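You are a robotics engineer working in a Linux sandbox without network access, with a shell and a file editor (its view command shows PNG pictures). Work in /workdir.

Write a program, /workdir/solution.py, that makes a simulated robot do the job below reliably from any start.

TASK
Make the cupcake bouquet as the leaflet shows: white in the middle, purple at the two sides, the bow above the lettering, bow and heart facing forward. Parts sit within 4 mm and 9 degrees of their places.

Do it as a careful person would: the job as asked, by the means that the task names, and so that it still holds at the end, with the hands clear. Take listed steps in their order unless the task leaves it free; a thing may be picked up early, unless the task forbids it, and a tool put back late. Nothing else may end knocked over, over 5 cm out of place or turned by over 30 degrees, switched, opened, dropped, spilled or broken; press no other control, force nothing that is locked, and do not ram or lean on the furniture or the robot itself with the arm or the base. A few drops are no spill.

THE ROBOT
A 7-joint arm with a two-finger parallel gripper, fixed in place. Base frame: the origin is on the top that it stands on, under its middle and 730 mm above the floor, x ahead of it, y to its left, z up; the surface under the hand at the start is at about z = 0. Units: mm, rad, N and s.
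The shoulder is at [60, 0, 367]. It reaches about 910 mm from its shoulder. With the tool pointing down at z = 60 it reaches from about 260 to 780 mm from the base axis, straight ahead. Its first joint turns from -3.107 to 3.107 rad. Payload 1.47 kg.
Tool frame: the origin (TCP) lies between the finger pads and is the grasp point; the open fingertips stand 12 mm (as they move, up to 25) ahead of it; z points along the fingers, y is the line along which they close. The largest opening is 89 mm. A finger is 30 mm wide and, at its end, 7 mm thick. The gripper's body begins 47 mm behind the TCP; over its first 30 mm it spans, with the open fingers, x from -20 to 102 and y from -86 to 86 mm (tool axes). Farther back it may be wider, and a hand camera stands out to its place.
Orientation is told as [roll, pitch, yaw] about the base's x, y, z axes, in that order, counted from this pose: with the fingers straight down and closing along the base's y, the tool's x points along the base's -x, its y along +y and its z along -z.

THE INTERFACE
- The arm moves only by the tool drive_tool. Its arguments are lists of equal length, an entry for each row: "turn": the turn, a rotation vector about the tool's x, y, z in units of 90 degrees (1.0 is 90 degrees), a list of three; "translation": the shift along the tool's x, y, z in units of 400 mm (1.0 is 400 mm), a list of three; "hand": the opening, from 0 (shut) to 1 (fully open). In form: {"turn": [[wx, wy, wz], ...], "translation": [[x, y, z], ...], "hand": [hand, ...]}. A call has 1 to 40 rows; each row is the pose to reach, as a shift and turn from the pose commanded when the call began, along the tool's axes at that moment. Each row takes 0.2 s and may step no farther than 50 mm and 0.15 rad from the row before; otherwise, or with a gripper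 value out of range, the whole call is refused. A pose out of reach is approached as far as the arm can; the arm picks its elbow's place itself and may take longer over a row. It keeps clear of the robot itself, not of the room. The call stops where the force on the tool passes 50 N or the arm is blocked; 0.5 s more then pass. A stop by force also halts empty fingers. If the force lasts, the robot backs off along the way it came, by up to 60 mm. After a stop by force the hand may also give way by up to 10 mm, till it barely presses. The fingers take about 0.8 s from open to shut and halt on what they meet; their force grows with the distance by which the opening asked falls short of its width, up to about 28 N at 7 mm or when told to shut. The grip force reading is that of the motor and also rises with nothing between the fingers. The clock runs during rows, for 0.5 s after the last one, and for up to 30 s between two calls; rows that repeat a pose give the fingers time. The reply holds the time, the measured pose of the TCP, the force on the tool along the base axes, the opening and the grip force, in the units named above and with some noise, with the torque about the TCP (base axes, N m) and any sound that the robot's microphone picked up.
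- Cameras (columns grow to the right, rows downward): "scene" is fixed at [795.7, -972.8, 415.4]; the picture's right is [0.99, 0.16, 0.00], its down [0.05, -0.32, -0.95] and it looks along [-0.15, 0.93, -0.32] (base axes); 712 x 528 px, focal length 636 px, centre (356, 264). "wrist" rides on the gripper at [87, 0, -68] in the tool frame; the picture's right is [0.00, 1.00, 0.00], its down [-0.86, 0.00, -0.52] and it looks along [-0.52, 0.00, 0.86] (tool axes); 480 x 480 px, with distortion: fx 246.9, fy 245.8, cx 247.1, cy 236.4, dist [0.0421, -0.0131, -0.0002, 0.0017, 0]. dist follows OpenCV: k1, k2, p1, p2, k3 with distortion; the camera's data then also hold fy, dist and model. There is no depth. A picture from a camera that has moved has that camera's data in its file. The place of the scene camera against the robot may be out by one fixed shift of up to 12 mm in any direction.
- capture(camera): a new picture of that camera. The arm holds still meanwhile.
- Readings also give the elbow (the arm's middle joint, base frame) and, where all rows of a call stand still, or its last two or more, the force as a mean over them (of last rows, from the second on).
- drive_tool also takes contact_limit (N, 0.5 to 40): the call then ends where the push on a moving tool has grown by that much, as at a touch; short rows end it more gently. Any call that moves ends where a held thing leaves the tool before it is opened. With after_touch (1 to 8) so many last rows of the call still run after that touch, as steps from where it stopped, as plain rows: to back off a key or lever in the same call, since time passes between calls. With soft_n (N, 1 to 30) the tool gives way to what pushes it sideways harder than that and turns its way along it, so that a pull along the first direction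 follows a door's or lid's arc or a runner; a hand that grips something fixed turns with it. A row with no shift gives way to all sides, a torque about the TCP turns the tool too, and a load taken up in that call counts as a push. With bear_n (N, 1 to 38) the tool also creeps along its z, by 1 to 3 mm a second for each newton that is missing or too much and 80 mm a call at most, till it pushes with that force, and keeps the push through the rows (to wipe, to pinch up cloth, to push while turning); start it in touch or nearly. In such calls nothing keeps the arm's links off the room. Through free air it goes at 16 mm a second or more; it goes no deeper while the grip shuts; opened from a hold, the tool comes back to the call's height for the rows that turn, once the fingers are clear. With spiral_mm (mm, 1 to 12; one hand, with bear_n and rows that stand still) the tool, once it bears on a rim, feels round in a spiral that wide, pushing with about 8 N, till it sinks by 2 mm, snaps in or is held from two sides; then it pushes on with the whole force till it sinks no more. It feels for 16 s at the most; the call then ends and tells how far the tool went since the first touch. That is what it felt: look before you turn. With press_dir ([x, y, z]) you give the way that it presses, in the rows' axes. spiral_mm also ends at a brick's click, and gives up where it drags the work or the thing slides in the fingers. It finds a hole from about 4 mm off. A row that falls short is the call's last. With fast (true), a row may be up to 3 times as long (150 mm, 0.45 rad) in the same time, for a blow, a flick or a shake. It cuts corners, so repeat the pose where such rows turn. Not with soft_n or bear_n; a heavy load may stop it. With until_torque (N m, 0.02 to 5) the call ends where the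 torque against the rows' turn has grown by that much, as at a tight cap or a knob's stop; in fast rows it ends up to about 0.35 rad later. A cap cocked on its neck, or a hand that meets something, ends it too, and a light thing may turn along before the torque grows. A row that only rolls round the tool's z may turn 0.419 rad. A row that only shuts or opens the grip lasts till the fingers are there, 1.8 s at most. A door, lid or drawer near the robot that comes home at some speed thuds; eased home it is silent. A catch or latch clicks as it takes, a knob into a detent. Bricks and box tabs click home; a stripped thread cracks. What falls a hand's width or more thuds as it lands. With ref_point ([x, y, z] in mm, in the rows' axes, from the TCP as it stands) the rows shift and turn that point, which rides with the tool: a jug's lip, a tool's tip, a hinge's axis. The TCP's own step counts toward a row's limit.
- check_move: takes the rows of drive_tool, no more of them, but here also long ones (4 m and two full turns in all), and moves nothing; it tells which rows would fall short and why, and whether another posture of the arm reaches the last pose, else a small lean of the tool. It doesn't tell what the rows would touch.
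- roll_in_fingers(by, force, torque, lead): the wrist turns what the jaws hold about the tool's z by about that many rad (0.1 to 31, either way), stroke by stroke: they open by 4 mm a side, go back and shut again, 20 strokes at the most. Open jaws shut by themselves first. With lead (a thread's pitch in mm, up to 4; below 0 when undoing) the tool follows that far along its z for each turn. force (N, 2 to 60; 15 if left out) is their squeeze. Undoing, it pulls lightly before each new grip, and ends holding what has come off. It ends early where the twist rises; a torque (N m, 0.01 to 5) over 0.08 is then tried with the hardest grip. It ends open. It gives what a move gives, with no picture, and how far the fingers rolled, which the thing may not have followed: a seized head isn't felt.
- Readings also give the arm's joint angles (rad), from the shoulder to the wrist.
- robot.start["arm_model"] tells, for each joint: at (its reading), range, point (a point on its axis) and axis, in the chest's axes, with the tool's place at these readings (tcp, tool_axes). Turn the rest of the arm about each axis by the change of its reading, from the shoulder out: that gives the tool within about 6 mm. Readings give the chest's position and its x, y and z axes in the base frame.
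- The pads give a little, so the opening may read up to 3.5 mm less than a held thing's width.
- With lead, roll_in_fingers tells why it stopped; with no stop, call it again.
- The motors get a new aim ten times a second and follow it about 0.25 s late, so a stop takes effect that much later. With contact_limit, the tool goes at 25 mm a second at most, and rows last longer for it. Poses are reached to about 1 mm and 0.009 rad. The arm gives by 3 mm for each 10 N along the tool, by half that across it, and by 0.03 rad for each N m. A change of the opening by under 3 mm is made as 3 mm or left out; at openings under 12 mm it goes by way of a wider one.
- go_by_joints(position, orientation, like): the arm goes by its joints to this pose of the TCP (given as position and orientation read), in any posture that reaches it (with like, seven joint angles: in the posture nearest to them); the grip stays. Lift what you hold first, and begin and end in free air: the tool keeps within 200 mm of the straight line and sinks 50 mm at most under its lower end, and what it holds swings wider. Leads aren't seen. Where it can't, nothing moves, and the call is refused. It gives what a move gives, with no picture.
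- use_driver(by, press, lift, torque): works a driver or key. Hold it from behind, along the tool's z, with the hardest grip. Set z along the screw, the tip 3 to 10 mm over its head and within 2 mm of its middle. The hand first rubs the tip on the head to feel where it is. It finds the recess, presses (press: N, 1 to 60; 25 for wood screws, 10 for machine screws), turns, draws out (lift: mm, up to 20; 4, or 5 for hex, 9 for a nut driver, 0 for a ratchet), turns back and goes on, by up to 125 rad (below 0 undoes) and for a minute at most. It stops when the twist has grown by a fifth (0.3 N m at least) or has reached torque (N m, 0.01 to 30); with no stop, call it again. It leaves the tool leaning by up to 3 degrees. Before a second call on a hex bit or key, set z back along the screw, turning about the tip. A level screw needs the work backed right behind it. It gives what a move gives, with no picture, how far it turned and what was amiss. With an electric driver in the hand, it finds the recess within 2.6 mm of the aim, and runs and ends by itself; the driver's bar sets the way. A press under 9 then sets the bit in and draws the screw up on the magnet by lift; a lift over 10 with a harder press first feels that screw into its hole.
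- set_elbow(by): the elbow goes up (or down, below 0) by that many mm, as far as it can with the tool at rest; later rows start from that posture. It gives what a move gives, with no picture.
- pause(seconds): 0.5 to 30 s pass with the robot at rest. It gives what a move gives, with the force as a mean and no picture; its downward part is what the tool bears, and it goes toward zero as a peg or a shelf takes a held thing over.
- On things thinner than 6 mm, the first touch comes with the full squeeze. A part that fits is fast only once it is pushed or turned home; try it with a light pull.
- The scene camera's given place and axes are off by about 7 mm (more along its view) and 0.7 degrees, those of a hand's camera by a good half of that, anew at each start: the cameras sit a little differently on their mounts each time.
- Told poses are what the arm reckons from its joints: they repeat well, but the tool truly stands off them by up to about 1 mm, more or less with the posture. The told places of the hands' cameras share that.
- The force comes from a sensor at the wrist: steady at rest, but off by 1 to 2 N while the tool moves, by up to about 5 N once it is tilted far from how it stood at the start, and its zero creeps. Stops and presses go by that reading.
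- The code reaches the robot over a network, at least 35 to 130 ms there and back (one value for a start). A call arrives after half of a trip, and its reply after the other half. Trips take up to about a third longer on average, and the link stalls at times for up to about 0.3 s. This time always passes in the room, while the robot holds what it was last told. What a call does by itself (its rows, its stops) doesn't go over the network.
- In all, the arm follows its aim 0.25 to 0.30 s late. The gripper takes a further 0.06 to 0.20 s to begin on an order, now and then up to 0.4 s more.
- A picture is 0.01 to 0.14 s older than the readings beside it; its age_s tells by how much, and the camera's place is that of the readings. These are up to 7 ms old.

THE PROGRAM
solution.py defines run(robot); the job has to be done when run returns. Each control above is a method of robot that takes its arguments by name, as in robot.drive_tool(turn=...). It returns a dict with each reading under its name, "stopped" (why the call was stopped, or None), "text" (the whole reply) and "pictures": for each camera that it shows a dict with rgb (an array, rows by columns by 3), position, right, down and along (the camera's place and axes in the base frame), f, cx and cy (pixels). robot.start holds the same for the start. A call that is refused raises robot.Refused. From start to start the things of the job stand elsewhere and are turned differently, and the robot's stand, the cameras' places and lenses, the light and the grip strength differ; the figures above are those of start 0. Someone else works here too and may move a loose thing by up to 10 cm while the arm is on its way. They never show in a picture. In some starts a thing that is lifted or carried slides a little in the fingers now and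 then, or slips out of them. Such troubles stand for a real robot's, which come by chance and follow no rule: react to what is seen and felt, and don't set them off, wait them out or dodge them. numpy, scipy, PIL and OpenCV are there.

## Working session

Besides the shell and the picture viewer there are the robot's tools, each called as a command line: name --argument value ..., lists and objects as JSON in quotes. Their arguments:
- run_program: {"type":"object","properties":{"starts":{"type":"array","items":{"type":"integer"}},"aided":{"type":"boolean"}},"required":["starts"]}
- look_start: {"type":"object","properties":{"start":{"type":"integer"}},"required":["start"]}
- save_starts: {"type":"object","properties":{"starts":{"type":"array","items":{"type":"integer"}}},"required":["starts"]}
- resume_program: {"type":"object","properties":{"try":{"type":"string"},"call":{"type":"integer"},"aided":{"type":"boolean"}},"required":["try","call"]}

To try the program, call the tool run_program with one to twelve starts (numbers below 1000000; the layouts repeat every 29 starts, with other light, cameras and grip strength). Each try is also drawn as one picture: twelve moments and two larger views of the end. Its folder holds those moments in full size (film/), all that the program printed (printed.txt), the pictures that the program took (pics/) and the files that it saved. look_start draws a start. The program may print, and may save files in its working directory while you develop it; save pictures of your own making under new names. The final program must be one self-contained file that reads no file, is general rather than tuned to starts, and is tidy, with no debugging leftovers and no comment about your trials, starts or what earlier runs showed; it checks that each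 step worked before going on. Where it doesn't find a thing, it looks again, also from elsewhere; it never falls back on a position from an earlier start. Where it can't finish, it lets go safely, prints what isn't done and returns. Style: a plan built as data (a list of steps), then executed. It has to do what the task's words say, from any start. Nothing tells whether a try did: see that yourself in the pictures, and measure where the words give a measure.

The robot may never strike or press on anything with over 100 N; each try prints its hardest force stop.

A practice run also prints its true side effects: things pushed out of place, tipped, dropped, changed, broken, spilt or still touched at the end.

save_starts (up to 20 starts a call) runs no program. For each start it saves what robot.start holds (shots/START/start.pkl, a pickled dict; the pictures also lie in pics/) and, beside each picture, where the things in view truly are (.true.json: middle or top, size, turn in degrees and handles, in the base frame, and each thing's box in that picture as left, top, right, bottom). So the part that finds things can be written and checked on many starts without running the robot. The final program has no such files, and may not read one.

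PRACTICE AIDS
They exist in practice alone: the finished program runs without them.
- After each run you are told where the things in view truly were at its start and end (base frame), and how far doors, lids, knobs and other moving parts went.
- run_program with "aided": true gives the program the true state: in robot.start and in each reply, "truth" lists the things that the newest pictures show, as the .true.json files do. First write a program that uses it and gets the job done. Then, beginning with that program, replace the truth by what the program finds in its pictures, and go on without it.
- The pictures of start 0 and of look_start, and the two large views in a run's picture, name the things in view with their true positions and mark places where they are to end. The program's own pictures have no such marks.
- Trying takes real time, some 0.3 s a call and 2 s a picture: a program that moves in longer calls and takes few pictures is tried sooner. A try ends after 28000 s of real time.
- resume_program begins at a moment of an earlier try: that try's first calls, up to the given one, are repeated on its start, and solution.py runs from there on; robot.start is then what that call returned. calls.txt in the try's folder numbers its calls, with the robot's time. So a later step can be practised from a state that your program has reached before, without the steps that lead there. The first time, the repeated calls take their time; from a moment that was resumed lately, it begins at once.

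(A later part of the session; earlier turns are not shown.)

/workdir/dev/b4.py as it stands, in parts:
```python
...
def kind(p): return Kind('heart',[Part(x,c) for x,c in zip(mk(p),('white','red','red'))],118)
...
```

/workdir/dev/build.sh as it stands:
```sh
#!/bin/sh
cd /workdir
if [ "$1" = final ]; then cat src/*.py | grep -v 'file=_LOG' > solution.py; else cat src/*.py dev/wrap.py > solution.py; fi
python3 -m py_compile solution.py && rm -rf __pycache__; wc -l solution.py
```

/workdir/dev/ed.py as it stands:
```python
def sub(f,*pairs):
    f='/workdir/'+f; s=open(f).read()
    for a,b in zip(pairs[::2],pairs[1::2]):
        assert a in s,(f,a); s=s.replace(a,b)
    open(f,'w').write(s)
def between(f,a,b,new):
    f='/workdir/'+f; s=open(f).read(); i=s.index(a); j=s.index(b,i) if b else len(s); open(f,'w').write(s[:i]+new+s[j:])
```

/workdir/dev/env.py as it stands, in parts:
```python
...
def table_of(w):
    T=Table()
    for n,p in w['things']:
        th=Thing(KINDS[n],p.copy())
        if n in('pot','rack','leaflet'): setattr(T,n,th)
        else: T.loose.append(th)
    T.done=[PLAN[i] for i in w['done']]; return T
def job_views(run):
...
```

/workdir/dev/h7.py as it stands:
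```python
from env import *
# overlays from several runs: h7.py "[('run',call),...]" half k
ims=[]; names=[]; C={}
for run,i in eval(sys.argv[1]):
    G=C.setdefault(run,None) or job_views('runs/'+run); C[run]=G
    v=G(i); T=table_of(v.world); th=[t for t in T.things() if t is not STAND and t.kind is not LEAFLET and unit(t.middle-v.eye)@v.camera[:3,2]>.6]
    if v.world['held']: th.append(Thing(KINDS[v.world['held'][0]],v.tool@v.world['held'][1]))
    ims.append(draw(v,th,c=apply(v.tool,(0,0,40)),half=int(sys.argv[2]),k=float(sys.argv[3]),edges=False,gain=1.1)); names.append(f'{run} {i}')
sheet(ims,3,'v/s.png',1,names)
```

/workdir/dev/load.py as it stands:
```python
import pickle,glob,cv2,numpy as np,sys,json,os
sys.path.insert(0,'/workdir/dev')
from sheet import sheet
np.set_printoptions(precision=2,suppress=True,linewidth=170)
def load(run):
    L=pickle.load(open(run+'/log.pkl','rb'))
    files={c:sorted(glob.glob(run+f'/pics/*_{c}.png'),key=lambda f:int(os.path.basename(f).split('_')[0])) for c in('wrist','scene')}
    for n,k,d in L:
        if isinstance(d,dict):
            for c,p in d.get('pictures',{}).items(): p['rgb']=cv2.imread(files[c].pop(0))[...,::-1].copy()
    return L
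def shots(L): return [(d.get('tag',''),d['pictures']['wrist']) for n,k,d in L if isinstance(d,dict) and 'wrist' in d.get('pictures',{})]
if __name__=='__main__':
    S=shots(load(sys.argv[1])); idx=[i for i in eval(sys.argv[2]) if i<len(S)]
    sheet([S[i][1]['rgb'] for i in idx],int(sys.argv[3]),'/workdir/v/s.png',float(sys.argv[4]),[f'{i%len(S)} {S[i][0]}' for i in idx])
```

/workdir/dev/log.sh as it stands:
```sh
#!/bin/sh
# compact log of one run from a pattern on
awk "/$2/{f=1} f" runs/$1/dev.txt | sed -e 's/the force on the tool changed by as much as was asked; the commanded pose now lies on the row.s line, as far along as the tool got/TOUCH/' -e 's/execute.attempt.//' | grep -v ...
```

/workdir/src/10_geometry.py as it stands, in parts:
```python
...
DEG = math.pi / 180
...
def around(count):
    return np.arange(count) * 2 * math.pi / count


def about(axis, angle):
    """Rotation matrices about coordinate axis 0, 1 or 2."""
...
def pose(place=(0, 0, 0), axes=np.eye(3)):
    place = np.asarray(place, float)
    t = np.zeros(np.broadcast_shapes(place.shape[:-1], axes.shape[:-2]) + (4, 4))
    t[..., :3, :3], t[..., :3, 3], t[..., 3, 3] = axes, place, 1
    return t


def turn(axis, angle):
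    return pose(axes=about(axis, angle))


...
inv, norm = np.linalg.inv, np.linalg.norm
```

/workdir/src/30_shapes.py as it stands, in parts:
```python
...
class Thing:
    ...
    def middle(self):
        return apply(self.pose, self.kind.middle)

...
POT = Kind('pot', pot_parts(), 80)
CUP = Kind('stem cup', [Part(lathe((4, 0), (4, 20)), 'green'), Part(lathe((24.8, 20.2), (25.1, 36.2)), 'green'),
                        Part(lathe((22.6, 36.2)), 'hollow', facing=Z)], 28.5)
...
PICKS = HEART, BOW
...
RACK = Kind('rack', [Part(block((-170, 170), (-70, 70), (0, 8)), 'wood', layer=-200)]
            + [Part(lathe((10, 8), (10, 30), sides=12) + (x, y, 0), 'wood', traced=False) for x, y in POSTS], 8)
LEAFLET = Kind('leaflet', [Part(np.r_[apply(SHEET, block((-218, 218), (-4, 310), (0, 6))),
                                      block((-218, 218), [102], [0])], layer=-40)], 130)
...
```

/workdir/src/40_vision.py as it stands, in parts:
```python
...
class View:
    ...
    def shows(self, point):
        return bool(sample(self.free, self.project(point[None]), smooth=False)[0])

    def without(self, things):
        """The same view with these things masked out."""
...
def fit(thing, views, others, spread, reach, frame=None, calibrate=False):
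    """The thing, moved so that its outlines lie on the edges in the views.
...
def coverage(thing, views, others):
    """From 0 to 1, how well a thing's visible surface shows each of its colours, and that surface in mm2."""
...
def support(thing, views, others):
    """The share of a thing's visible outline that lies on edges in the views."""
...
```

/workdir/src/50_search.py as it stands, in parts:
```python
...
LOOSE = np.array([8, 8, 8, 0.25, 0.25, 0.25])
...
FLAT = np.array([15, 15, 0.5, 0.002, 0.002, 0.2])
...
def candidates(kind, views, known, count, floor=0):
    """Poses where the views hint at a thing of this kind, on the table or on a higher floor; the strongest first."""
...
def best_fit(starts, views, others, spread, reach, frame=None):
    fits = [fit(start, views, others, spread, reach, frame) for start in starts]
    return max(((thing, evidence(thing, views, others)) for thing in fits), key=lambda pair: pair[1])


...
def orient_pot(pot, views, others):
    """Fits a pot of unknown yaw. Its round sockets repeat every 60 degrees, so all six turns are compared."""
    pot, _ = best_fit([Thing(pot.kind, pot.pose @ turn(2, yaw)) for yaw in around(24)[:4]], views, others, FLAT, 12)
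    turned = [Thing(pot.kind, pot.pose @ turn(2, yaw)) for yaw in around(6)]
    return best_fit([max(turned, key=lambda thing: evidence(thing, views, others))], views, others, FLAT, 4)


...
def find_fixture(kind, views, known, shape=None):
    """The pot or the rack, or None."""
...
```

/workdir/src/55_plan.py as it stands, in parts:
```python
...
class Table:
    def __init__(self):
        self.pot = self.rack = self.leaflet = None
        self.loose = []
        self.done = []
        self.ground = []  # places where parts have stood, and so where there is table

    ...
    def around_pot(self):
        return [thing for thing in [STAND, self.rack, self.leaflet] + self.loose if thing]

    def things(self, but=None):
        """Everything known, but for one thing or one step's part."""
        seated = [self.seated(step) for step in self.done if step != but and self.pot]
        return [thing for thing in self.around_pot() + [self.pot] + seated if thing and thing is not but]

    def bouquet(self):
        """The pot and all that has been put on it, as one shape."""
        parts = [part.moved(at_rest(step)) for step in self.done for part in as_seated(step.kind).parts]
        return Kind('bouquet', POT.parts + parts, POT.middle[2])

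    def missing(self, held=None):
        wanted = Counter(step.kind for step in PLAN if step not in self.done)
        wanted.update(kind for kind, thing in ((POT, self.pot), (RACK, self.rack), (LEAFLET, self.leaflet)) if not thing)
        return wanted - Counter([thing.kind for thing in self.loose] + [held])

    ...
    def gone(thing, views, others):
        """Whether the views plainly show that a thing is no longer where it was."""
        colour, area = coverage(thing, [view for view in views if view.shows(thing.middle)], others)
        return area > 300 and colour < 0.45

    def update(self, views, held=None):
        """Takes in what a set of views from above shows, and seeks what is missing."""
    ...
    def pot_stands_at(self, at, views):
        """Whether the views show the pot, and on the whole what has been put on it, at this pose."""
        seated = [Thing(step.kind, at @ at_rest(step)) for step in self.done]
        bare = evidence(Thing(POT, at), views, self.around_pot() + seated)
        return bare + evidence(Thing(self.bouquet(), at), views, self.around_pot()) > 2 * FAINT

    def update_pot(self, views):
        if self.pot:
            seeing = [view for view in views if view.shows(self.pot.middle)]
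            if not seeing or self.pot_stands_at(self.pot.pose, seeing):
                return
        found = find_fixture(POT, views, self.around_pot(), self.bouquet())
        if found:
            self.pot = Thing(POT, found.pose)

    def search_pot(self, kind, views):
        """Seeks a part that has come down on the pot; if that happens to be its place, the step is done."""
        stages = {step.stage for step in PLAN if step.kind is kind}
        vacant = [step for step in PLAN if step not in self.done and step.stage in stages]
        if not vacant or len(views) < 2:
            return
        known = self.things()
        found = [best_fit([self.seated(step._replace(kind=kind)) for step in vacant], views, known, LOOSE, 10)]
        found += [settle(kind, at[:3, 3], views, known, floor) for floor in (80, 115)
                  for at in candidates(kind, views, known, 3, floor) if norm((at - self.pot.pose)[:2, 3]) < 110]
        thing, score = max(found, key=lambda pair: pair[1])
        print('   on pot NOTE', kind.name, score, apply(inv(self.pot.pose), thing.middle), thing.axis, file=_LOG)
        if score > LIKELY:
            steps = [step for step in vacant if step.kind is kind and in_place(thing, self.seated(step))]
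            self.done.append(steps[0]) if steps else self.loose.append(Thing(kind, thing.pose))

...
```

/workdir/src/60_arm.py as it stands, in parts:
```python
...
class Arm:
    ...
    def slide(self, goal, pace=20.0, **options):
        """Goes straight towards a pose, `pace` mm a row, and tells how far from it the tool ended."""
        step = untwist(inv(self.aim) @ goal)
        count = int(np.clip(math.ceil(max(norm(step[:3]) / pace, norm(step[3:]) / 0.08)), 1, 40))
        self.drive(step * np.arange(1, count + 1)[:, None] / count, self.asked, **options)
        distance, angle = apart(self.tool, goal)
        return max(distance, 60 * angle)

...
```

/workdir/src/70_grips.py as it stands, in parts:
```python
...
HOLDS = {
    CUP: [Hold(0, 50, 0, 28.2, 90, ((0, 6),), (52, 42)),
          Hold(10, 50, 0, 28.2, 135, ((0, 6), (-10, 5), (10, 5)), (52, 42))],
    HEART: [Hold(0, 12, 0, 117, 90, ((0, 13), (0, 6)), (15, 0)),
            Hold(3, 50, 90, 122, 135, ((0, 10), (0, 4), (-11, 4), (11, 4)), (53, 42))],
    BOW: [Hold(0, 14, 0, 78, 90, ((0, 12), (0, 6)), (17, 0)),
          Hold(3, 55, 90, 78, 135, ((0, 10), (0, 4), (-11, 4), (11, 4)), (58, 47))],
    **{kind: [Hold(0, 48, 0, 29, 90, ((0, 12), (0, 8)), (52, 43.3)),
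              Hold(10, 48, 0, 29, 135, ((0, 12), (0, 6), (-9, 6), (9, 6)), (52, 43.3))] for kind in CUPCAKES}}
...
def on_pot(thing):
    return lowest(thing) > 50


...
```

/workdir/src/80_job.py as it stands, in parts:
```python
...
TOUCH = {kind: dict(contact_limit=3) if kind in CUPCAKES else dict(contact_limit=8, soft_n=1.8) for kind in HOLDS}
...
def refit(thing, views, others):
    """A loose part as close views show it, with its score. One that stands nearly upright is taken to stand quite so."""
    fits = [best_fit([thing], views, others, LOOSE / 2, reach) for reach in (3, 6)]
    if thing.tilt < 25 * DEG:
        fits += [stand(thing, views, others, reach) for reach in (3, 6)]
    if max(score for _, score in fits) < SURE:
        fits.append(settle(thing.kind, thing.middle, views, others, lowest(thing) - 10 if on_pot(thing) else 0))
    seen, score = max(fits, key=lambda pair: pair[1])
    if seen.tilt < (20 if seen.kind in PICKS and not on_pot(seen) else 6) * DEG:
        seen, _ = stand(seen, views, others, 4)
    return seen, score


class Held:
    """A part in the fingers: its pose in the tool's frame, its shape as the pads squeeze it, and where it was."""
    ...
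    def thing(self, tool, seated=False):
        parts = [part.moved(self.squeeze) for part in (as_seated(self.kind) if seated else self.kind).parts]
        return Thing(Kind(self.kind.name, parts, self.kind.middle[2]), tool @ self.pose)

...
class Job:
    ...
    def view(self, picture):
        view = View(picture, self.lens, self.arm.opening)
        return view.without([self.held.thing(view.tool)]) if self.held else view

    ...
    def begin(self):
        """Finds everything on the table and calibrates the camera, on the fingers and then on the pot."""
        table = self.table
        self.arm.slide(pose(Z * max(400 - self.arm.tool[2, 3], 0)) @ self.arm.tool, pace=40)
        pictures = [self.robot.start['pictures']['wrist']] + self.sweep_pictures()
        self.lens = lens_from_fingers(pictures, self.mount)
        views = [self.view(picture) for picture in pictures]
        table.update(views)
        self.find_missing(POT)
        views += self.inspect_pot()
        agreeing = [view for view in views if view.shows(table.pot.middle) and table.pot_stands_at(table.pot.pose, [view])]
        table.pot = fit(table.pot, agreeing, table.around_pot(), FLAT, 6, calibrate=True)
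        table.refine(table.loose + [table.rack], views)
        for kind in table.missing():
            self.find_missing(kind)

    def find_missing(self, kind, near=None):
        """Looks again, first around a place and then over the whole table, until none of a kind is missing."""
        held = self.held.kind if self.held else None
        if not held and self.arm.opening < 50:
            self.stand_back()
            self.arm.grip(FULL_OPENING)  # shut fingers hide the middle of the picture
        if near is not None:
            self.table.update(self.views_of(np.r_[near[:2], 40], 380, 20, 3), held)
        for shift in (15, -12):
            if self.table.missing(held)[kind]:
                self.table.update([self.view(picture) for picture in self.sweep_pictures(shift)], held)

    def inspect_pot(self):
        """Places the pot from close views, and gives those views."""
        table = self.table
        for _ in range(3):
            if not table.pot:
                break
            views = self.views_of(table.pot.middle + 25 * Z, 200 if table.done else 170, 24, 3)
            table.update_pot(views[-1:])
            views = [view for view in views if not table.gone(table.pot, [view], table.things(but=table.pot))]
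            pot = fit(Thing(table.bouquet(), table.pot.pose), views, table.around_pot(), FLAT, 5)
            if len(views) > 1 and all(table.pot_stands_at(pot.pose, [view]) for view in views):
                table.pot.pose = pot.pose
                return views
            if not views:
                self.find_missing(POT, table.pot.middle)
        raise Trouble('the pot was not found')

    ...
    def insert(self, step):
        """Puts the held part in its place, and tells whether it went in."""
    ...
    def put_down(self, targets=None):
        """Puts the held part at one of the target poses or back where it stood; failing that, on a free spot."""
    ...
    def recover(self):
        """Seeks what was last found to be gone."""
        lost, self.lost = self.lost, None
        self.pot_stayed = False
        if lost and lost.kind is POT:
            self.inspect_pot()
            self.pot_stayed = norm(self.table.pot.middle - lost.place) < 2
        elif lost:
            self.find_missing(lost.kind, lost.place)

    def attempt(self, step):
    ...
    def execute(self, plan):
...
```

View /workdir/v/s.png

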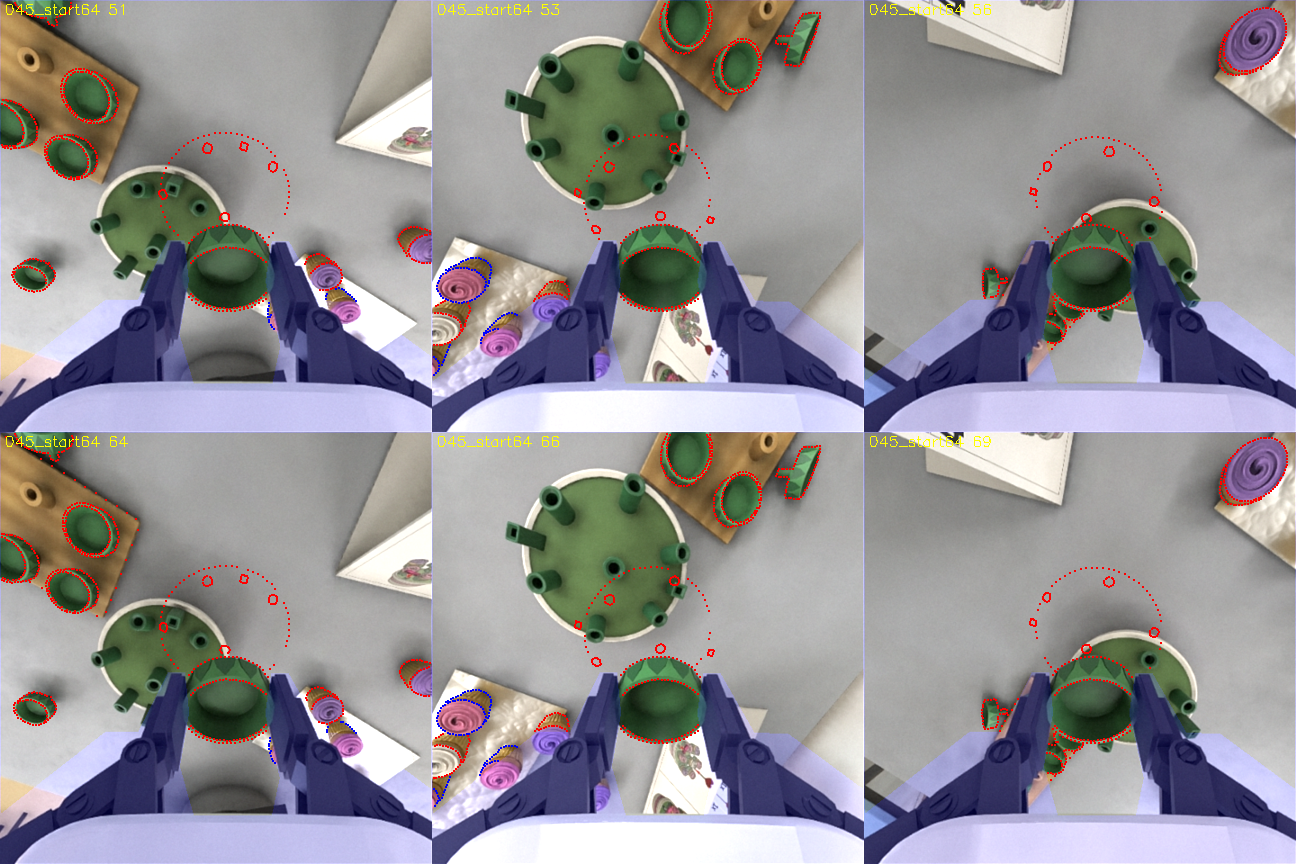

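```bash
cd /workdir && cat > /tmp/a.py <<'E'
import sys; sys.path.insert(0,'dev')
from env import *
G=job_views('runs/045_start64')
for calls in [(51,53,56),(58,60,62),(71,73,75),(84,86,88)]:
    V=[]
    for i in calls:
        v=G(i); T=table_of(v.world); H=Held(Thing(CUP,np.eye(4)),HOLDS[CUP][0],v.world['held'][1],v.op); V.append(v.without([H.thing(v.tool)]))
    for at in candidates(POT,V,T.around_pot(),3):
        st=Thing(POT,at); S=[v for v in V if v.shows(st.middle)]
        r=orient_pot(st,S,T.around_pot()) if S else None
        print(calls,at[:3,3],len(S),r and (r[0].middle.round(),round(r[1],2)))
E
python3 /tmp/a.py | cut -c1-200
```

```text
(51, 53, 56) [455. -30.   0.] 2 (array([446., -28.,  81.]), np.float64(0.89))
(58, 60, 62) [470. -25.   0.] 2 (array([457., -24.,  80.]), np.float64(0.08))
(71, 73, 75) [470. -25.   0.] 2 (array([457., -24.,  80.]), np.float64(0.08))
(84, 86, 88) [465. -25.   0.] 2 (array([446., -28.,  81.]), np.float64(0.85))
```

```bash
cd /workdir && python3 - <<'E'
import sys; sys.path.insert(0,'dev')
from ed import *
sub('src/50_search.py','''    pot, _ = best_fit([Thing(pot.kind, pot.pose @ turn(2, yaw)) for yaw in around(24)[:4]], views, others, FLAT, 12)
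''','''    places = pot.pose, fit(pot, views, others, FLAT, 30).pose
    starts = [Thing(pot.kind, at @ turn(2, yaw)) for at in places for yaw in around(24)[:4]]
    pot, _ = best_fit(starts, views, others, FLAT, 12)
''')
between('src/55_plan.py','    def update_pot(self, views):','    def search_pot','''    def update_pot(self, views):
        """If the latest view of the pot's place denies it, the pot is sought in the views since it was last seen."""
        if self.pot:
            seeing = [view for view in views if view.shows(self.pot.middle)]
            agreeing = [view for view in seeing if self.pot_stands_at(self.pot.pose, [view])]
            if seeing[-1:] == agreeing[-1:]:
                self.pot_gone = self.pot_gone and not agreeing
                return
            views = views[views.index(agreeing[-1]) + 1:] if agreeing else views
        found = find_fixture(POT, views, self.around_pot(), self.bouquet())
        if found:
            self.pot = Thing(POT, found.pose)
        self.pot_gone = not self.pot or self.gone(self.pot, views, self.things(but=self.pot))

''')
sub('src/55_plan.py','''        self.loose = []
''','''        self.pot_gone = True  # if it has been seen, its last place is kept clear of all the same
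        self.loose = []
''','''        wanted.update(kind for kind, thing in ((POT, self.pot), (RACK, self.rack), (LEAFLET, self.leaflet)) if not thing)
''','''        wanted.update({POT: self.pot_gone, RACK: not self.rack, LEAFLET: not self.leaflet})
''')
sub('src/80_job.py','table.update_pot(views[-1:])','table.update_pot(views)')
E
python3 /tmp/a.py | cut -c1-200
```

```text
(51, 53, 56) [455. -30.   0.] 2 (array([446., -28.,  81.]), np.float64(0.89))
(58, 60, 62) [470. -25.   0.] 2 (array([446., -28.,  81.]), np.float64(0.85))
(71, 73, 75) [470. -25.   0.] 2 (array([446., -28.,  81.]), np.float64(0.86))
(84, 86, 88) [465. -25.   0.] 2 (array([446., -28.,  81.]), np.float64(0.85))
```

```bash
cd /workdir && python3 - <<'E'
import sys; sys.path.insert(0,'dev')
from ed import *
between('src/55_plan.py','    def update_pot(self, views):','    def search_pot','''    def update_pot(self, views):
        seeing = [view for view in views if not self.pot or view.shows(self.pot.middle)]
        if seeing and not (self.pot and self.pot_stands_at(self.pot.pose, seeing)):
            found = find_fixture(POT, views, self.around_pot(), self.bouquet())
            self.pot = Thing(POT, found.pose) if found else self.pot
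        if seeing:
            self.pot_gone = not self.pot or self.gone(self.pot, seeing, self.things(but=self.pot))

''')
sub('src/80_job.py','''            table.update_pot(views)
''','''            table.update_pot(views)
            table.update_pot(views[-1:])
''')
E
grep -n "pot_gone" src/*; dev/log.sh 045_start69 c178 14 200 | grep -v "^ *held\|^ *pot"; dev/log.sh 045_start64 c24[0-9] 14 200 | grep -v "^ *held\|^ *pot"; dev/log.sh 045_start70 c26[0-9] 12 200 | grep -v "^ *held\|^ *pot"
```

```text
src/55_plan.py:46:        self.pot_gone = True  # if it has been seen, its last place is kept clear of all the same
src/55_plan.py:69:        wanted.update({POT: self.pot_gone, RACK: not self.rack, LEAFLET: not self.leaflet})
src/55_plan.py:112:            self.pot_gone = not self.pot or self.gone(self.pot, seeing, self.things(but=self.pot))
c242 p85 insert [stem cup@middle] -> True (0.4s)
   seat stem cup middle 1 score 0.87 tilt 0.6 0.9 [-0.2   0.03 -0.38] 
c243 p86 check_seat [stem cup@middle [V]] -> None (0.0s)
   grip cost 5.2 w 48 open 64 lean -0 [-1.26  0.3   0.27  2.4  -0.32  0.41 -0.03]
c246 p87 sight [<purple cupcake [ 305.6 -370.5   28.5] t10.3> [V]] -> 0.62 (0.1s)
c249 p88 sight [<purple cupcake [ 305.5 -370.1   27.5] t0.1> [V V]] -> 0.59 (1.1s)
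c251 p88 take [<purple cupcake [ 305.5 -370.1   27.5] t0.1> <functools._lru_cache_wrapper object at 0x7fa19b65fc10>] RAISED Trouble('the purple cupcake has shifted')
c251 p88 attempt [purple cupcake@left] RAISED Trouble('the purple cupcake has shifted')
   grip cost 4.7 w 48 open 64 lean -0 [-0.99  0.32  0.    2.34 -0.    0.48  0.23]
c254 p89 sight [<purple cupcake [ 305.  -369.7   27. ] t9.5> [V]] -> 0.54 (0.6s)
c257 p90 sight [<purple cupcake [ 305.4 -369.8   27.3] t0.1> [V V]] -> 0.55 (1.0s)
c263 p84 insert [pink cupcake@back left] -> True (1.4s)
   seat pink cupcake back left 1 score 0.67 tilt 3.3 3.3 [-1.14  0.79  1.57] 
c264 p85 check_seat [pink cupcake@back left [V]] -> None (0.0s)
   grip cost 4.9 w 48 open 64 lean -0 [-0.6   0.27  0.03  2.41 -0.07  0.5  -0.1 ]
c268 p86 sight [<pink cupcake [ 404.9 -225.9   26.1] t11.9> [V]] -> 0.60 (0.1s)
c271 p87 sight [<pink cupcake [ 405.7 -226.7   27.3] t0.1> [V V]] -> 0.59 (1.2s)
c273 p87 take [<pink cupcake [ 405.7 -226.7   27.3] t0.1> <functools._lru_cache_wrapper object at 0x7f1527407c10>] RAISED Trouble('the pink cupcake has shifted')
c273 p87 attempt [pink cupcake@back right] RAISED Trouble('the pink cupcake has shifted')
   grip cost 5.2 w 48 open 64 lean -0 [-0.48  0.25 -0.09  2.46  0.05  0.44  0.3 ]
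c276 p88 sight [<pink cupcake [ 406.5 -227.1   28.6] t7.0> [V]] -> 0.57 (0.6s)
c279 p89 sight [<pink cupcake [ 406.2 -226.6   27.1] t0.1> [V V]] -> 0.61 (0.2s)
282 STOP fetch/take/close_on/grip stopped in row 1: the held thing left the tool; the commanded pose is now the measured one None [0.0, 0.3, 1.0]
```

```bash
cd /workdir && python3 - <<'E'
import sys; sys.path.insert(0,'dev')
from ed import *
sub('src/80_job.py',"(20 if seen.kind in PICKS and not on_pot(seen) else 6) * DEG","(6 if seen.kind is CUP or on_pot(seen) else 19) * DEG")
E
dev/log.sh 045_start69 c17[0-9] 24 200 | grep -v "^ *held\|^ *pot"; grep -h -B1 -A5 "sight.*RAISED" runs/045_start6[168]/dev.txt | grep -v "take\|attempt\|approach" | cut -c1-160;  python3 dev/h7.py "[('045_start61',356),('045_start66',340),('045_start68',262),('045_start69',189)]" 240 0.9
```

```text
c182 p62 insert [stem cup@front right] -> True (0.8s)
   seat stem cup front right 1 score 0.80 tilt 2.1 2.3 [ 0.02 -0.43  0.17] 
c183 p63 check_seat [stem cup@front right [V]] -> None (0.0s)
c189 p66 sight [<stem cup [657.   93.7  29.6] t135.5> [V V V]] -> 0.48 (3.2s)
c189 p66 approach [<stem cup [657.   93.7  29.6] t135.5> <functools._lru_cache_wrapper object at 0x7ff0318c3ed0>] RAISED Trouble('the stem cup cannot be gripped')
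c189 p66 take [<stem cup [657.   93.7  29.6] t135.5> <functools._lru_cache_wrapper object at 0x7ff0318c3ed0>] RAISED Trouble('the stem cup cannot be gripped')
c189 p66 attempt [stem cup@middle] RAISED Trouble('the stem cup cannot be gripped')
c195 p69 sight [<stem cup [657.   93.4  29.7] t135.3> [V V V]] -> 0.63 (0.1s)
   grip cost 12.6 w 50 open 66 lean 75 [-0.    0.7   0.42  2.25 -2.32  1.06  2.68]
c202 p70 sight [<stem cup [657.2  93.4  30.3] t44.2> [V V V V]] -> 0.71 (0.7s)
   grip cost 3.4 w 50 open 66 lean -30 [ 0.18  1.15 -0.03  0.83 -0.01  1.47  0.7 ]
c209 p71 sight [<stem cup [657.2  93.4  30.2] t44.2> [V V V V V]] -> 0.76 (0.1s)
c212 p72 sight [<stem cup [657.2  93.4  30.3] t44.3> [V V V V V V]] -> 0.78 (0.1s)
c224 p74 put_down [[T[435.3 298.6   6. ] T[419.9 292.2   6. ] T[413.5 276.8   6. ] T[419.9 261.3   6. ] T[435.3 254.9   6. ] T[450.8 261.3   6. ] T[457.2 276.8   6. ] T[450.8 292.2   6. ]]] -> None (0
c230 p77 sight [<stem cup [436.7 275.2  22.2] t44.6> [V V V]] -> 0.92 (0.1s)
   grip cost 3.3 w 50 open 66 lean -15 [ 0.6   0.86  0.03  1.43 -0.    1.37 -0.1 ]
c233 p78 sight [<stem cup [436.7 275.2  22.3] t44.7> [V V V V]] -> 0.93 (0.1s)
   grip cost 7.8 w 48 open 64 lean 15 [ 0.22 -0.12  0.05  2.89  0.01  0.66 -0.03]
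c356 p110 sight [<white cupcake [244.2  51.8  32. ] t1.7> [V]] RAISED Lost('the white cupcake is not where it was')
   on pot NOTE white cupcake 0.0009099699794043015 [ -0.    0.  148.5] [-0. -0.  1.]
c362 p113 update [[V V V] None] -> None (3.2s)
--
   grip cost 9.6 w 48 open 64 lean -45 [ 1.47  0.31 -0.86  2.79 -0.11  0.87  2.75]
c340 p104 sight [<pink cupcake [184.9 -35.4  33.1] t1.4> [V]] RAISED Lost('the pink cupcake is not where it was')
   on pot NOTE bow 1.130448724026602e-05 [   0.   -115.4   136.82] [ 0.59 -0.08  0.8 ]
c349 p107 update [[V V V] None] -> None (0.5s)
--
   grip cost 5.8 w 48 open 64 lean 15 [-0.04  0.16 -0.08  2.55 -0.    0.64 -0.03]
c262 p86 sight [<pink cupcake [375.7 -42.5  27.9] t3.0> [V]] RAISED Lost('the pink cupcake is not where it was')
c268 p89 update [[V V V] None] -> None (0.4s)
     [<pot [ 466.2 -192.5   80. ] t0.1> <rack [ 740.4 -217.6    7. ] t0.2> <leaflet [ 234.5 -553.4  130. ] t0.0>] <pink cupcake [  69.5 -185.3   32.9] t2.8> <pi
```

View /workdir/v/s.png

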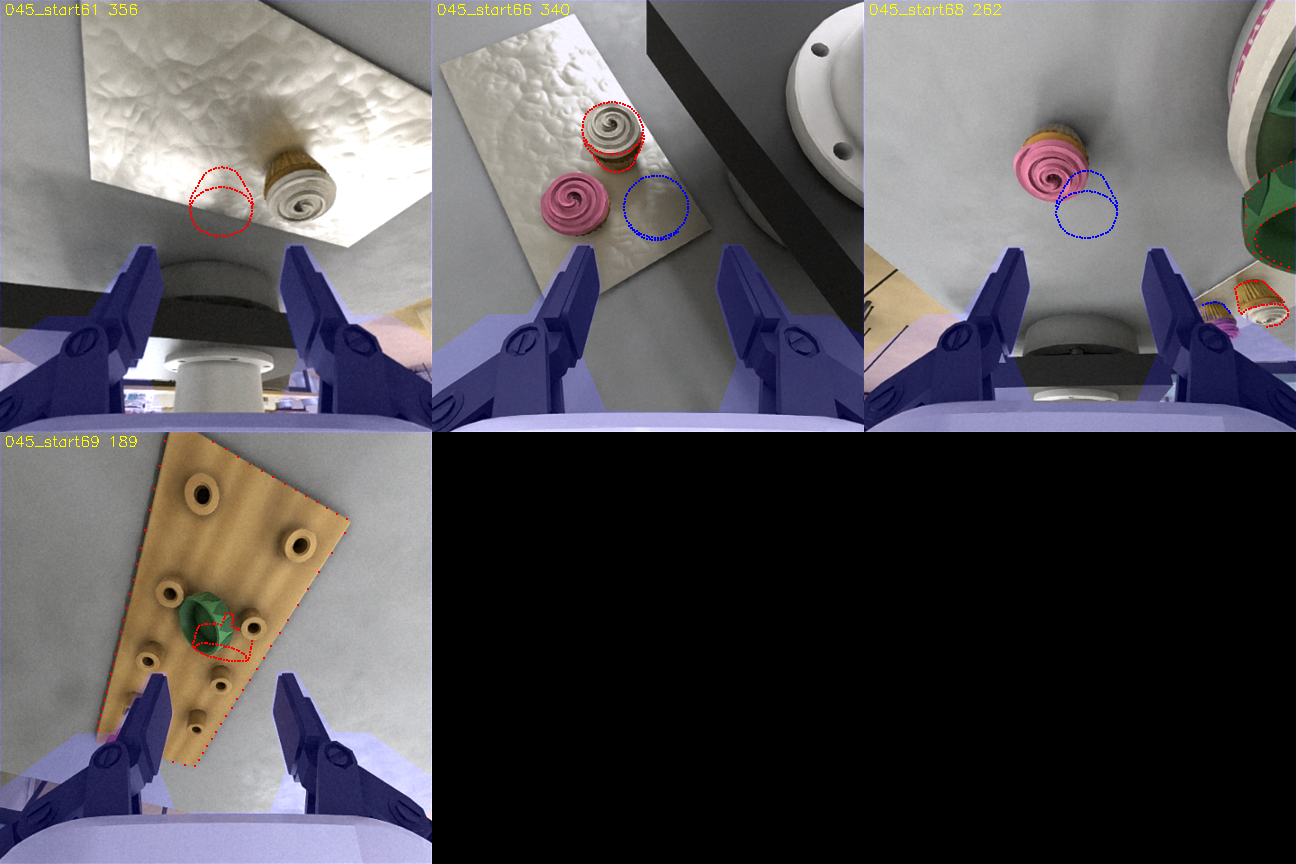

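```bash
cd /workdir && python3 - <<'E'
import sys; sys.path.insert(0,'dev')
from ed import *
sub('src/80_job.py','''    seen, score = max(fits, key=lambda pair: pair[1])
''','''    seen, score = max(fits, key=lambda pair: pair[1])
    if seen.kind is CUP and seen.tilt > 25 * DEG:  # its bowl has the same outline either way up
        flipped = Thing(CUP, seen.pose @ pose(2 * CUP.middle, about(0, math.pi)))
        seen, score = best_fit([seen, flipped], views, others, LOOSE / 2, 3)
''','''        self.find_missing(POT)
        views += self.inspect_pot()
''','''        if not table.pot:
            self.find_missing()
        views += self.inspect_pot()
''','''        for kind in table.missing():
            self.find_missing(kind)
''','''        self.find_missing()
''','''    def find_missing(self, kind, near=None):
        """Looks again, first around a place and then over the whole table, until none of a kind is missing."""
''','''    def find_missing(self, near=None):
        """Looks again, first around a place and then over the whole table, until nothing is missing."""
''','if self.table.missing(held)[kind]:','if self.table.missing(held):','self.find_missing(POT, table.pot.middle)','self.find_missing(table.pot.middle)',
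'''                self.find_missing(kind)
''','''                self.find_missing()
''','self.find_missing(lost.kind, lost.place)','self.find_missing(lost.place)')
E
grep -n "find_missing" src/*; grep -A1 " update " runs/045_start66/dev.txt | grep -o "^c[0-9]*\|<bow[^>]*>\|MISSING.*" | tr '\n' ' '; cat > /tmp/a.py <<'E'
import sys; sys.path.insert(0,'dev')
from env import *
G=job_views('runs/045_start66'); V=[G(i) for i in range(341,350) if i in G.all]; T=table_of(V[0].world)
for th in T.loose+[T.rack]:
    S=[v for v in V if v.shows(th.middle)]; o=T.things(but=th)
    print(th.kind.name,[round(norm(v.eye-th.middle)) for v in S],round(support(th,S,o),2),np.round(coverage(th,S,o),2))
G=job_views('runs/045_start69'); V=[G(i) for i in range(184,190) if i in G.all]; T=table_of(V[0].world); th=[t for t in T.loose if t.kind is CUP][0]; s,sc=refit(th,V,T.things(but=th)); print(s.middle,s.tilt/DEG,sc)
E
python3 /tmp/a.py
```

```text
src/80_job.py:169:            self.find_missing()
src/80_job.py:174:        self.find_missing()
src/80_job.py:176:    def find_missing(self, near=None):
src/80_job.py:203:                self.find_missing(table.pot.middle)
src/80_job.py:360:                self.find_missing()
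src/80_job.py:523:            self.find_missing(lost.place)
c26 <bow [392.9 509.8  86.5] t0.7> c349 MISSING ['bow'] c469 <bow [393.9 512.5  86.9] t0.3> heart [] 0.0 [0 0]
bow [806] 0.0 [  0.  319.9]
white cupcake [386, 463, 423] 0.63 [   0.8  5439.33]
rack [779] 0.43 [    0.85 26454.91]
[657.2   93.61  30.06] 44.37829016272389 0.7503297997385517
```

```bash
cd /workdir && python3 - <<'E'
import sys; sys.path.insert(0,'dev')
from ed import *
sub('src/55_plan.py','''        colour, area = coverage(thing, [view for view in views if view.shows(thing.middle)], others)
''','''        near = [view for view in views if view.shows(thing.middle) and norm(view.eye - thing.middle) < 650]
        colour, area = coverage(thing, near, others)
''')
E
cat > dev/c2.py <<'E'
from env import *
# every cupcake grip: readings from the squeeze to the lift
n=ch=left=0
for run in sorted(sum([glob.glob('runs/'+a+'*') for a in sys.argv[1:]],[])):
    L=pickle.load(open(run+'/log.pkl','rb'))
    for i,(nm,k,d) in enumerate(L):
        if nm=='drive_tool' and isinstance(d,dict) and d['tag'].endswith('close_on/grip') and abs(k['hand'][-1]*89-43.3)<.1:
            n+=1; j=i+1
            while L[j][0]!='capture': j+=1
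            seq=[(L[m][0][0],L[m][2]['opening'],L[m][2]['grip_force'],'L' if L[m][2]['stopped'] else '') for m in range(i,j)]
            ch+=sum(s[0]=='p' for s in seq)>2
            if any(s[3] for s in seq): left+=1; print(run[5:],i,' '.join(f'{a}{b}/{c}{e}' for a,b,c,e in seq))
print(n,ch,left)
E
python3 dev/c2.py 037 044 045
```

```text
037_start21 332 d45.2/2.6 p44.8/1.7 p44.8/1.9 d43.5/0.1L
037_start24 203 d44.0/0.7L p44.0/1.1 p44.0/1.4 d44.0/1.1
037_start24 258 d44.4/1.3L p44.4/0.7 p44.4/1.1 d44.4/1.4
037_start5 234 d44.0/0.7L p44.4/1.3 p44.4/1.9 d44.4/1.1
037_start5 280 d45.2/6.3L p43.5/2.4 p43.5/3.2 p43.5/1.8 d43.5/2.4
037_start5 303 d41.7/19.0 p40.5/16.2 p44.9/1.4 p44.9/1.0 p44.9/1.1 d44.9/1.9L d44.9/1.7
037_start7 225 d45.9/7.3L p44.3/2.3 p44.3/2.0 p44.3/2.4 d44.3/1.9
037_start7 335 d44.3/1.2L p44.3/1.1 p44.3/1.5 d44.0/1.3 d44.0/1.6
044_start30 415 d41.1/12.7 p44.4/1.3 p44.4/1.2 p44.4/1.0 d44.4/1.4L d44.4/1.2
044_start42 331 d43.6/7.3 p44.5/1.3 p44.5/1.5 p44.5/1.2 d44.5/2.2L d44.5/2.3
044_start43 225 d44.8/2.7 p44.5/1.8 p44.5/1.3 d43.1/0.1L
044_start45 372 d44.1/1.4L p44.4/1.5 p44.4/1.3 d44.4/1.0
044_start49 323 d41.8/18.6 p43.9/1.2 p43.9/1.0 p43.9/1.7 d43.9/1.4L d43.9/1.2
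044_start49 353 d43.9/7.8 p44.3/0.9 p44.3/1.5 p44.3/1.4 d44.3/1.2L d44.3/1.5
044_start49 402 d46.1/5.5L p44.6/2.4 p44.6/1.8 p44.6/2.6 d42.8/0.0
044_start54 305 d45.6/5.2L p44.0/1.8 p44.0/1.7 p44.0/1.8 d44.0/1.4
045_start43 257 d39.5/13.6 p44.5/1.9 p44.5/1.3 p44.5/1.5 d44.5/1.3L d44.5/1.0
045_start43 304 d44.8/2.8 p47.6/4.1 p44.8/1.8 p44.8/2.0 p44.8/1.5 d43.1/0.2L
045_start43 335 d45.1/3.5 p43.7/10.3 p44.8/1.4 p44.8/1.3 p44.8/1.4 d44.8/1.4L d44.8/1.3
045_start61 209 d41.6/16.0 p44.4/1.3 p44.4/1.6 p44.4/1.4 d44.4/1.0L d44.4/1.8
045_start61 309 d45.6/4.0L p46.4/6.7 p52.8/0.1 p44.0/1.0 p44.0/1.4 p44.0/1.7 d44.0/1.4
045_start62 257 d41.3/16.1 p44.4/1.1 p44.4/1.0 p44.4/1.3 d44.4/0.7L d44.4/1.5
045_start64 285 d44.4/0.6L p44.4/1.3 p44.4/1.4 d44.4/1.2
045_start64 410 d41.5/0.0 p43.9/1.2 p43.9/1.8 p43.9/1.5 d43.9/1.4L d43.9/1.1
045_start68 300 d46.1/0.6L p43.7/2.0 p43.7/1.9 p43.7/1.6 d43.7/1.6
045_start70 202 d43.9/0.8L p43.9/1.8 p43.9/1.3 d43.9/1.5
045_start70 282 d43.6/4.6L p44.4/1.3 p44.4/1.5 p44.4/1.6 d44.4/1.7
224 62 27
```

```bash
cd /workdir && cat > solution.py <<'E'
import numpy as np
def run(robot):
    def grip(*o):
        r=robot.drive_tool(turn=[[0,0,0]]*len(o),translation=[[0,0,0]]*len(o),hand=[x/89 for x in o]); return r
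    S={'A':[(43.3,)],'B':[(46.5,),(43.3,)],'C':[(48.5,),(43.3,)],'D':[(45.8,),(42.5,)],'E':[(49.5,49.5,46.4,46.4,46.4,43.2,43.2)]}
    out={k:[] for k in S}
    for rep in range(14):
        for k,seq in S.items():
            grip(58); grip(52.7); R=[grip(*o) for o in seq]; R+=[robot.pause(seconds=.6) for _ in range(3)]
            out[k].append(' '.join(f"{r['opening']}/{r['grip_force']}{'L' if r['stopped'] else ''}" for r in R))
    for k in out:
        print(k); print('\n'.join(out[k]))
E
```

```text
(no output)
```

resume_program --try "045_start43" --call 256 --aided true

```text
start 43: the program ran to its end; ended at 910 s after 462 calls; force stops 0; side effects: cb cake7 is still touched; picture: runs/046_start43/film.png
truly, at the start (base frame, mm): bouquet pot middle [405.0, -31.0, 59.0], turned -135.0 degrees; green stem cup middle [595.0, 361.0, 19.0], turned 149.0 degrees; green stem cup middle [678.0, 137.0, 29.0], turned -112.0 degrees; green stem cup middle [747.0, 110.0, 29.0], turned -112.0 degrees; green stem cup middle [652.0, 73.0, 29.0], turned -112.0 degrees; green stem cup middle [626.0, 8.0, 29.0], turned -112.0 degrees; green stem cup middle [662.0, -53.0, 15.0], turned -1.0 degrees; green stem cup middle [721.0, 45.0, 29.0], turned -112.0 degrees; white rose cupcake middle [209.0, -167.0, 28.0], turned 131.0 degrees; purple rose cupcake middle [273.0, -365.0, 24.0], turned 43.0 degrees; pink rose cupcake middle [261.0, -120.0, 28.0], turned -135.0 degrees; pink rose cupcake middle [104.0, -259.0, 28.0], turned -88.0 degrees; purple rose cupcake middle [493.0, -139.0, 24.0], turned -149.0 degrees; pink rose cupcake middle [156.0, -213.0, 28.0], turned 6.0 degrees; pink rose cupcake middle [287.0, -203.0, 28.0], turned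 145.0 degrees; pink bow pick middle [773.0, 175.0, 55.0], turned -112.0 degrees
truly, at the end (base frame, mm): bouquet pot middle [405.0, -31.0, 59.0], turned -135.0 degrees; green stem cup middle [360.0, -81.0, 99.0], turned 156.0 degrees; green stem cup middle [471.0, -50.0, 99.0], turned -92.0 degrees; green stem cup middle [407.0, -34.0, 117.0], turned -69.0 degrees; green stem cup middle [454.0, 14.0, 99.0], turned -140.0 degrees; green stem cup middle [424.0, -97.0, 99.0], turned 168.0 degrees; green stem cup middle [343.0, -17.0, 99.0], turned 64.0 degrees; green stem cup middle [389.0, 30.0, 99.0], turned -172.0 degrees; white rose cupcake middle [208.0, -166.0, 28.0], turned 131.0 degrees; purple rose cupcake middle [351.0, -90.0, 124.0], turned 121.0 degrees; pink rose cupcake middle [261.0, -120.0, 28.0], turned -135.0 degrees; pink rose cupcake middle [103.0, -259.0, 28.0], turned -88.0 degrees; purple rose cupcake middle [463.0, 24.0, 124.0], turned -87.0 degrees; pink rose cupcake middle [156.0, -213.0, 28.0], turned 6.0 degrees; pink rose cupcake middle [279.0, -196.0, 28.0], turned 152.0 degrees; pink bow pick middle [773.0, 175.0, 55.0], turned -112.0 degrees
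 44.0/1.1 44.0/1.0
44.0/1.6 44.0/1.7 44.0/1.2 44.0/1.5
44.0/1.5 44.0/1.2 44.0/1.3 44.0/1.0
B
46.8/1.6 44.0/2.4 44.0/2.7 44.0/2.5 44.0/2.0
46.8/0.8 44.0/2.7 44.0/2.7 44.0/2.5 44.0/2.3
46.8/0.8 44.0/3.0 44.0/2.5 44.0/3.2 44.0/2.4
45.6/11.8 44.0/2.5 44.0/2.6 44.0/2.1 44.0/2.7
46.8/0.7 44.0/2.8 43.7/2.0 43.7/1.8 43.7/2.2
46.8/1.9 44.0/2.4 43.7/2.3 43.7/2.0 43.7/2.2
45.9/2.4 44.0/2.4 44.0/1.8 44.0/2.0 44.0/1.9
46.5/1.1 44.5/2.0 44.5/1.6 44.5/1.6 44.5/1.4
46.8/1.0 43.7/1.8 43.7/1.7 43.7/1.9 43.7/2.0
46.8/0.4 43.7/2.7 43.7/1.9 43.7/1.9 43.7/1.8
46.5/1.1 44.0/1.5 44.0/1.4 44.0/1.2 44.0/1.3
46.8/0.3 43.7/1.7 43.7/1.5 43.7/1.4 43.7/2.0
46.8/0.8 43.7/1.4 43.7/1.1 43.7/2.1 43.7/1.4
47.3/0.5 43.7/1.8 43.7/1.8 43.7/1.5 43.7/1.4
C
48.4/0.1 44.0/2.4 44.0/2.8 44.0/2.5 44.0/2.4
48.4/0.3 44.0/3.0 44.0/2.7 44.0/2.5 44.0/2.2
48.7/0.4 44.0/2.6 44.0/2.8 44.0/2.3 44.0/2.1
48.7/0.3 44.8/2.9L 44.5/2.1 44.5/2.2 44.5/1.3
48.4/0.0 44.0/2.9 43.7/2.4 43.7/1.9 43.7/1.9
48.4/0.1 44.0/2.6 43.7/2.5 43.7/1.6 43.7/1.9
48.4/0.3 44.0/3.0 43.7/2.5 43.7/2.1 43.7/2.1
48.7/0.0 44.0/2.5 44.0/1.6 44.0/1.7 44.0/1.9
47.9/0.3 43.7/2.7 43.7/2.1 43.7/2.3 43.7/2.5
47.9/0.1 44.0/1.5 44.0/0.9 44.0/2.0 44.0/1.4
48.7/0.2 44.0/1.2L 44.0/1.2 44.0/1.0 44.0/0.9
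48.4/0.0 44.5/1.9 43.7/7.0 44.0/2.6 43.7/1.4
48.4/0.0 44.5/1.5 44.0/1.0 44.0/1.4 44.0/0.8
48.4/0.1 43.7/1.6 44.0/1.1 44.0/1.1 44.0/1.9
D
46.5/1.3 43.7/2.9 43.7/2.9 43.7/3.1 43.7/2.3
46.5/2.2 43.7/2.8 43.7/2.8 43.7/3.3 43.7/3.0
45.9/1.2 43.7/2.5 43.7/2.7 43.7/2.5 43.7/3.1
46.5/0.8 43.7/2.6 43.7/2.4 43.7/2.4 43.7/2.1
45.6/6.5 44.8/5.4L 43.7/2.4 43.7/2.1 43.7/2.2
45.6/2.0 43.7/2.0 43.7/2.2 43.7/2.8 43.7/2.1
45.9/1.7 43.1/3.0 43.1/2.8 43.1/2.4 43.1/2.1
45.9/1.2 43.1/2.5 43.1/2.1 43.1/1.9 43.1/2.3
45.6/0.1 43.1/2.0 43.1/2.1 43.1/2.6 43.1/2.5
46.5/0.6 43.1/2.5 43.1/2.1 43.1/2.1 43.1/1.9
45.9/1.0 42.8/2.2 42.8/1.5 42.8/1.9 42.8/1.9
45.9/1.0 42.8/2.3 42.8/2.3 42.8/1.7 42.8/2.2
46.5/0.6 43.1/2.6 43.1/2.1 43.1/2.4 43.1/1.7
45.9/0.4 42.8/2.5 42.8/1.4 42.8/1.7 42.8/1.9
E
44.0/2.2 44.0/2.3 44.0/2.2 44.0/1.8
44.5/2.6 44.5/2.4 44.5/2.2 44.0/2.3
43.7/2.0 43.7/2.5 43.7/2.3 43.7/3.0
44.0/2.6 44.0/1.7 44.0/2.2 44.0/2.0
44.0/1.8 44.0/2.2 44.0/2.2 44.0/2.1
43.7/1.6 43.7/2.3 43.7/2.5 43.7/2.2
45.1/2.9L 44.0/1.9 43.7/1.9 43.7/1.9
44.0/1.1L 44.0/1.3 44.0/1.8 44.0/2.0
43.1/1.5L 43.1/2.0 43.1/1.8 43.1/2.4
43.7/1.8 43.7/1.2 43.7/1.4 43.7/1.3
43.7/1.7 43.7/1.8 43.7/1.9 43.7/1.8
43.1/1.7 43.7/1.9 43.1/1.5 43.1/1.8
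43.7/1.7 43.7/1.5 43.7/1.7 43.7/1.2
43.7/1.5 43.7/1.1 43.7/2.0 43.7/1.5
```

```bash
cd /workdir && head -14 runs/046_start43/printed.txt
```

```text
A
46.8/6.9L 44.8/2.5 44.5/1.8 44.5/1.6
44.8/2.3 44.5/2.2 44.5/1.7 44.5/1.9
44.5/1.8 44.5/2.6 44.5/1.4 44.8/2.1
44.5/1.9 44.5/2.0 44.5/2.3 44.5/2.1
44.5/2.1 44.5/2.2 44.5/1.8 44.5/1.9
44.5/2.0 44.5/1.8 44.5/1.9 44.5/1.8
44.5/2.1 44.5/1.4 44.5/1.1 44.5/1.9
44.5/2.0 44.5/1.5 44.5/1.4 44.5/1.8
44.8/1.8 44.5/1.7 44.5/1.5 44.5/1.1
40.3/16.2 43.7/1.2 43.7/1.6 43.7/1.5
44.5/1.6 44.5/1.6 44.5/1.1 44.0/1.2
44.0/1.5 44.0/1.1 44.0/1.1 44.0/1.0
44.0/1.6 44.0/1.7 44.0/1.2 44.0/1.5
```

```bash
cd /workdir && sed -i 's/(52, 43.3)/(52, 46.1, 42.7)/' src/70_grips.py && grep -n "46.1" src/70_grips.py && cat > dev/sum.sh <<'E'
#!/bin/sh
# notable events of a run
cd /workdir
for d in runs/$1*; do
  echo "== ${d#*start}: $(tail -1 $d/dev.txt) $(cat $d/printed.txt) $(grep 'seat heart' $d/dev.txt | tail -1 | cut -c9-80)"
  grep -h "RAISED\|STOP\|NOTE\|Error\|REFUSED\|MISSING" $d/dev.txt | grep -v "take .*RAISED\|approach .*RAISED\|insert .*RAISED\|put_down.*RAISED\|attempt.*Lost\|resists\|lower_into/slide.*as much\|lift NOTE\|held 0.[23]\|on pot NOTE.* 0\.0\|on pot NOTE.*e-0" | sed -e 's/execute.attempt.//; s/the force on the tool changed by as much.*/TOUCH/; s/; the commanded pose.*//; s/.*MISSING/MISSING/' | cut -c1-${2:-130}
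done
E
chmod +x dev/sum.sh; dev/build.sh
```

```text
20:    **{kind: [Hold(0, 48, 0, 29, 90, ((0, 12), (0, 8)), (52, 46.1, 42.7)),
21:              Hold(10, 48, 0, 29, 135, ((0, 12), (0, 6), (-9, 6), (9, 6)), (52, 46.1, 42.7))] for kind in CUPCAKES}}
1936 solution.py
```

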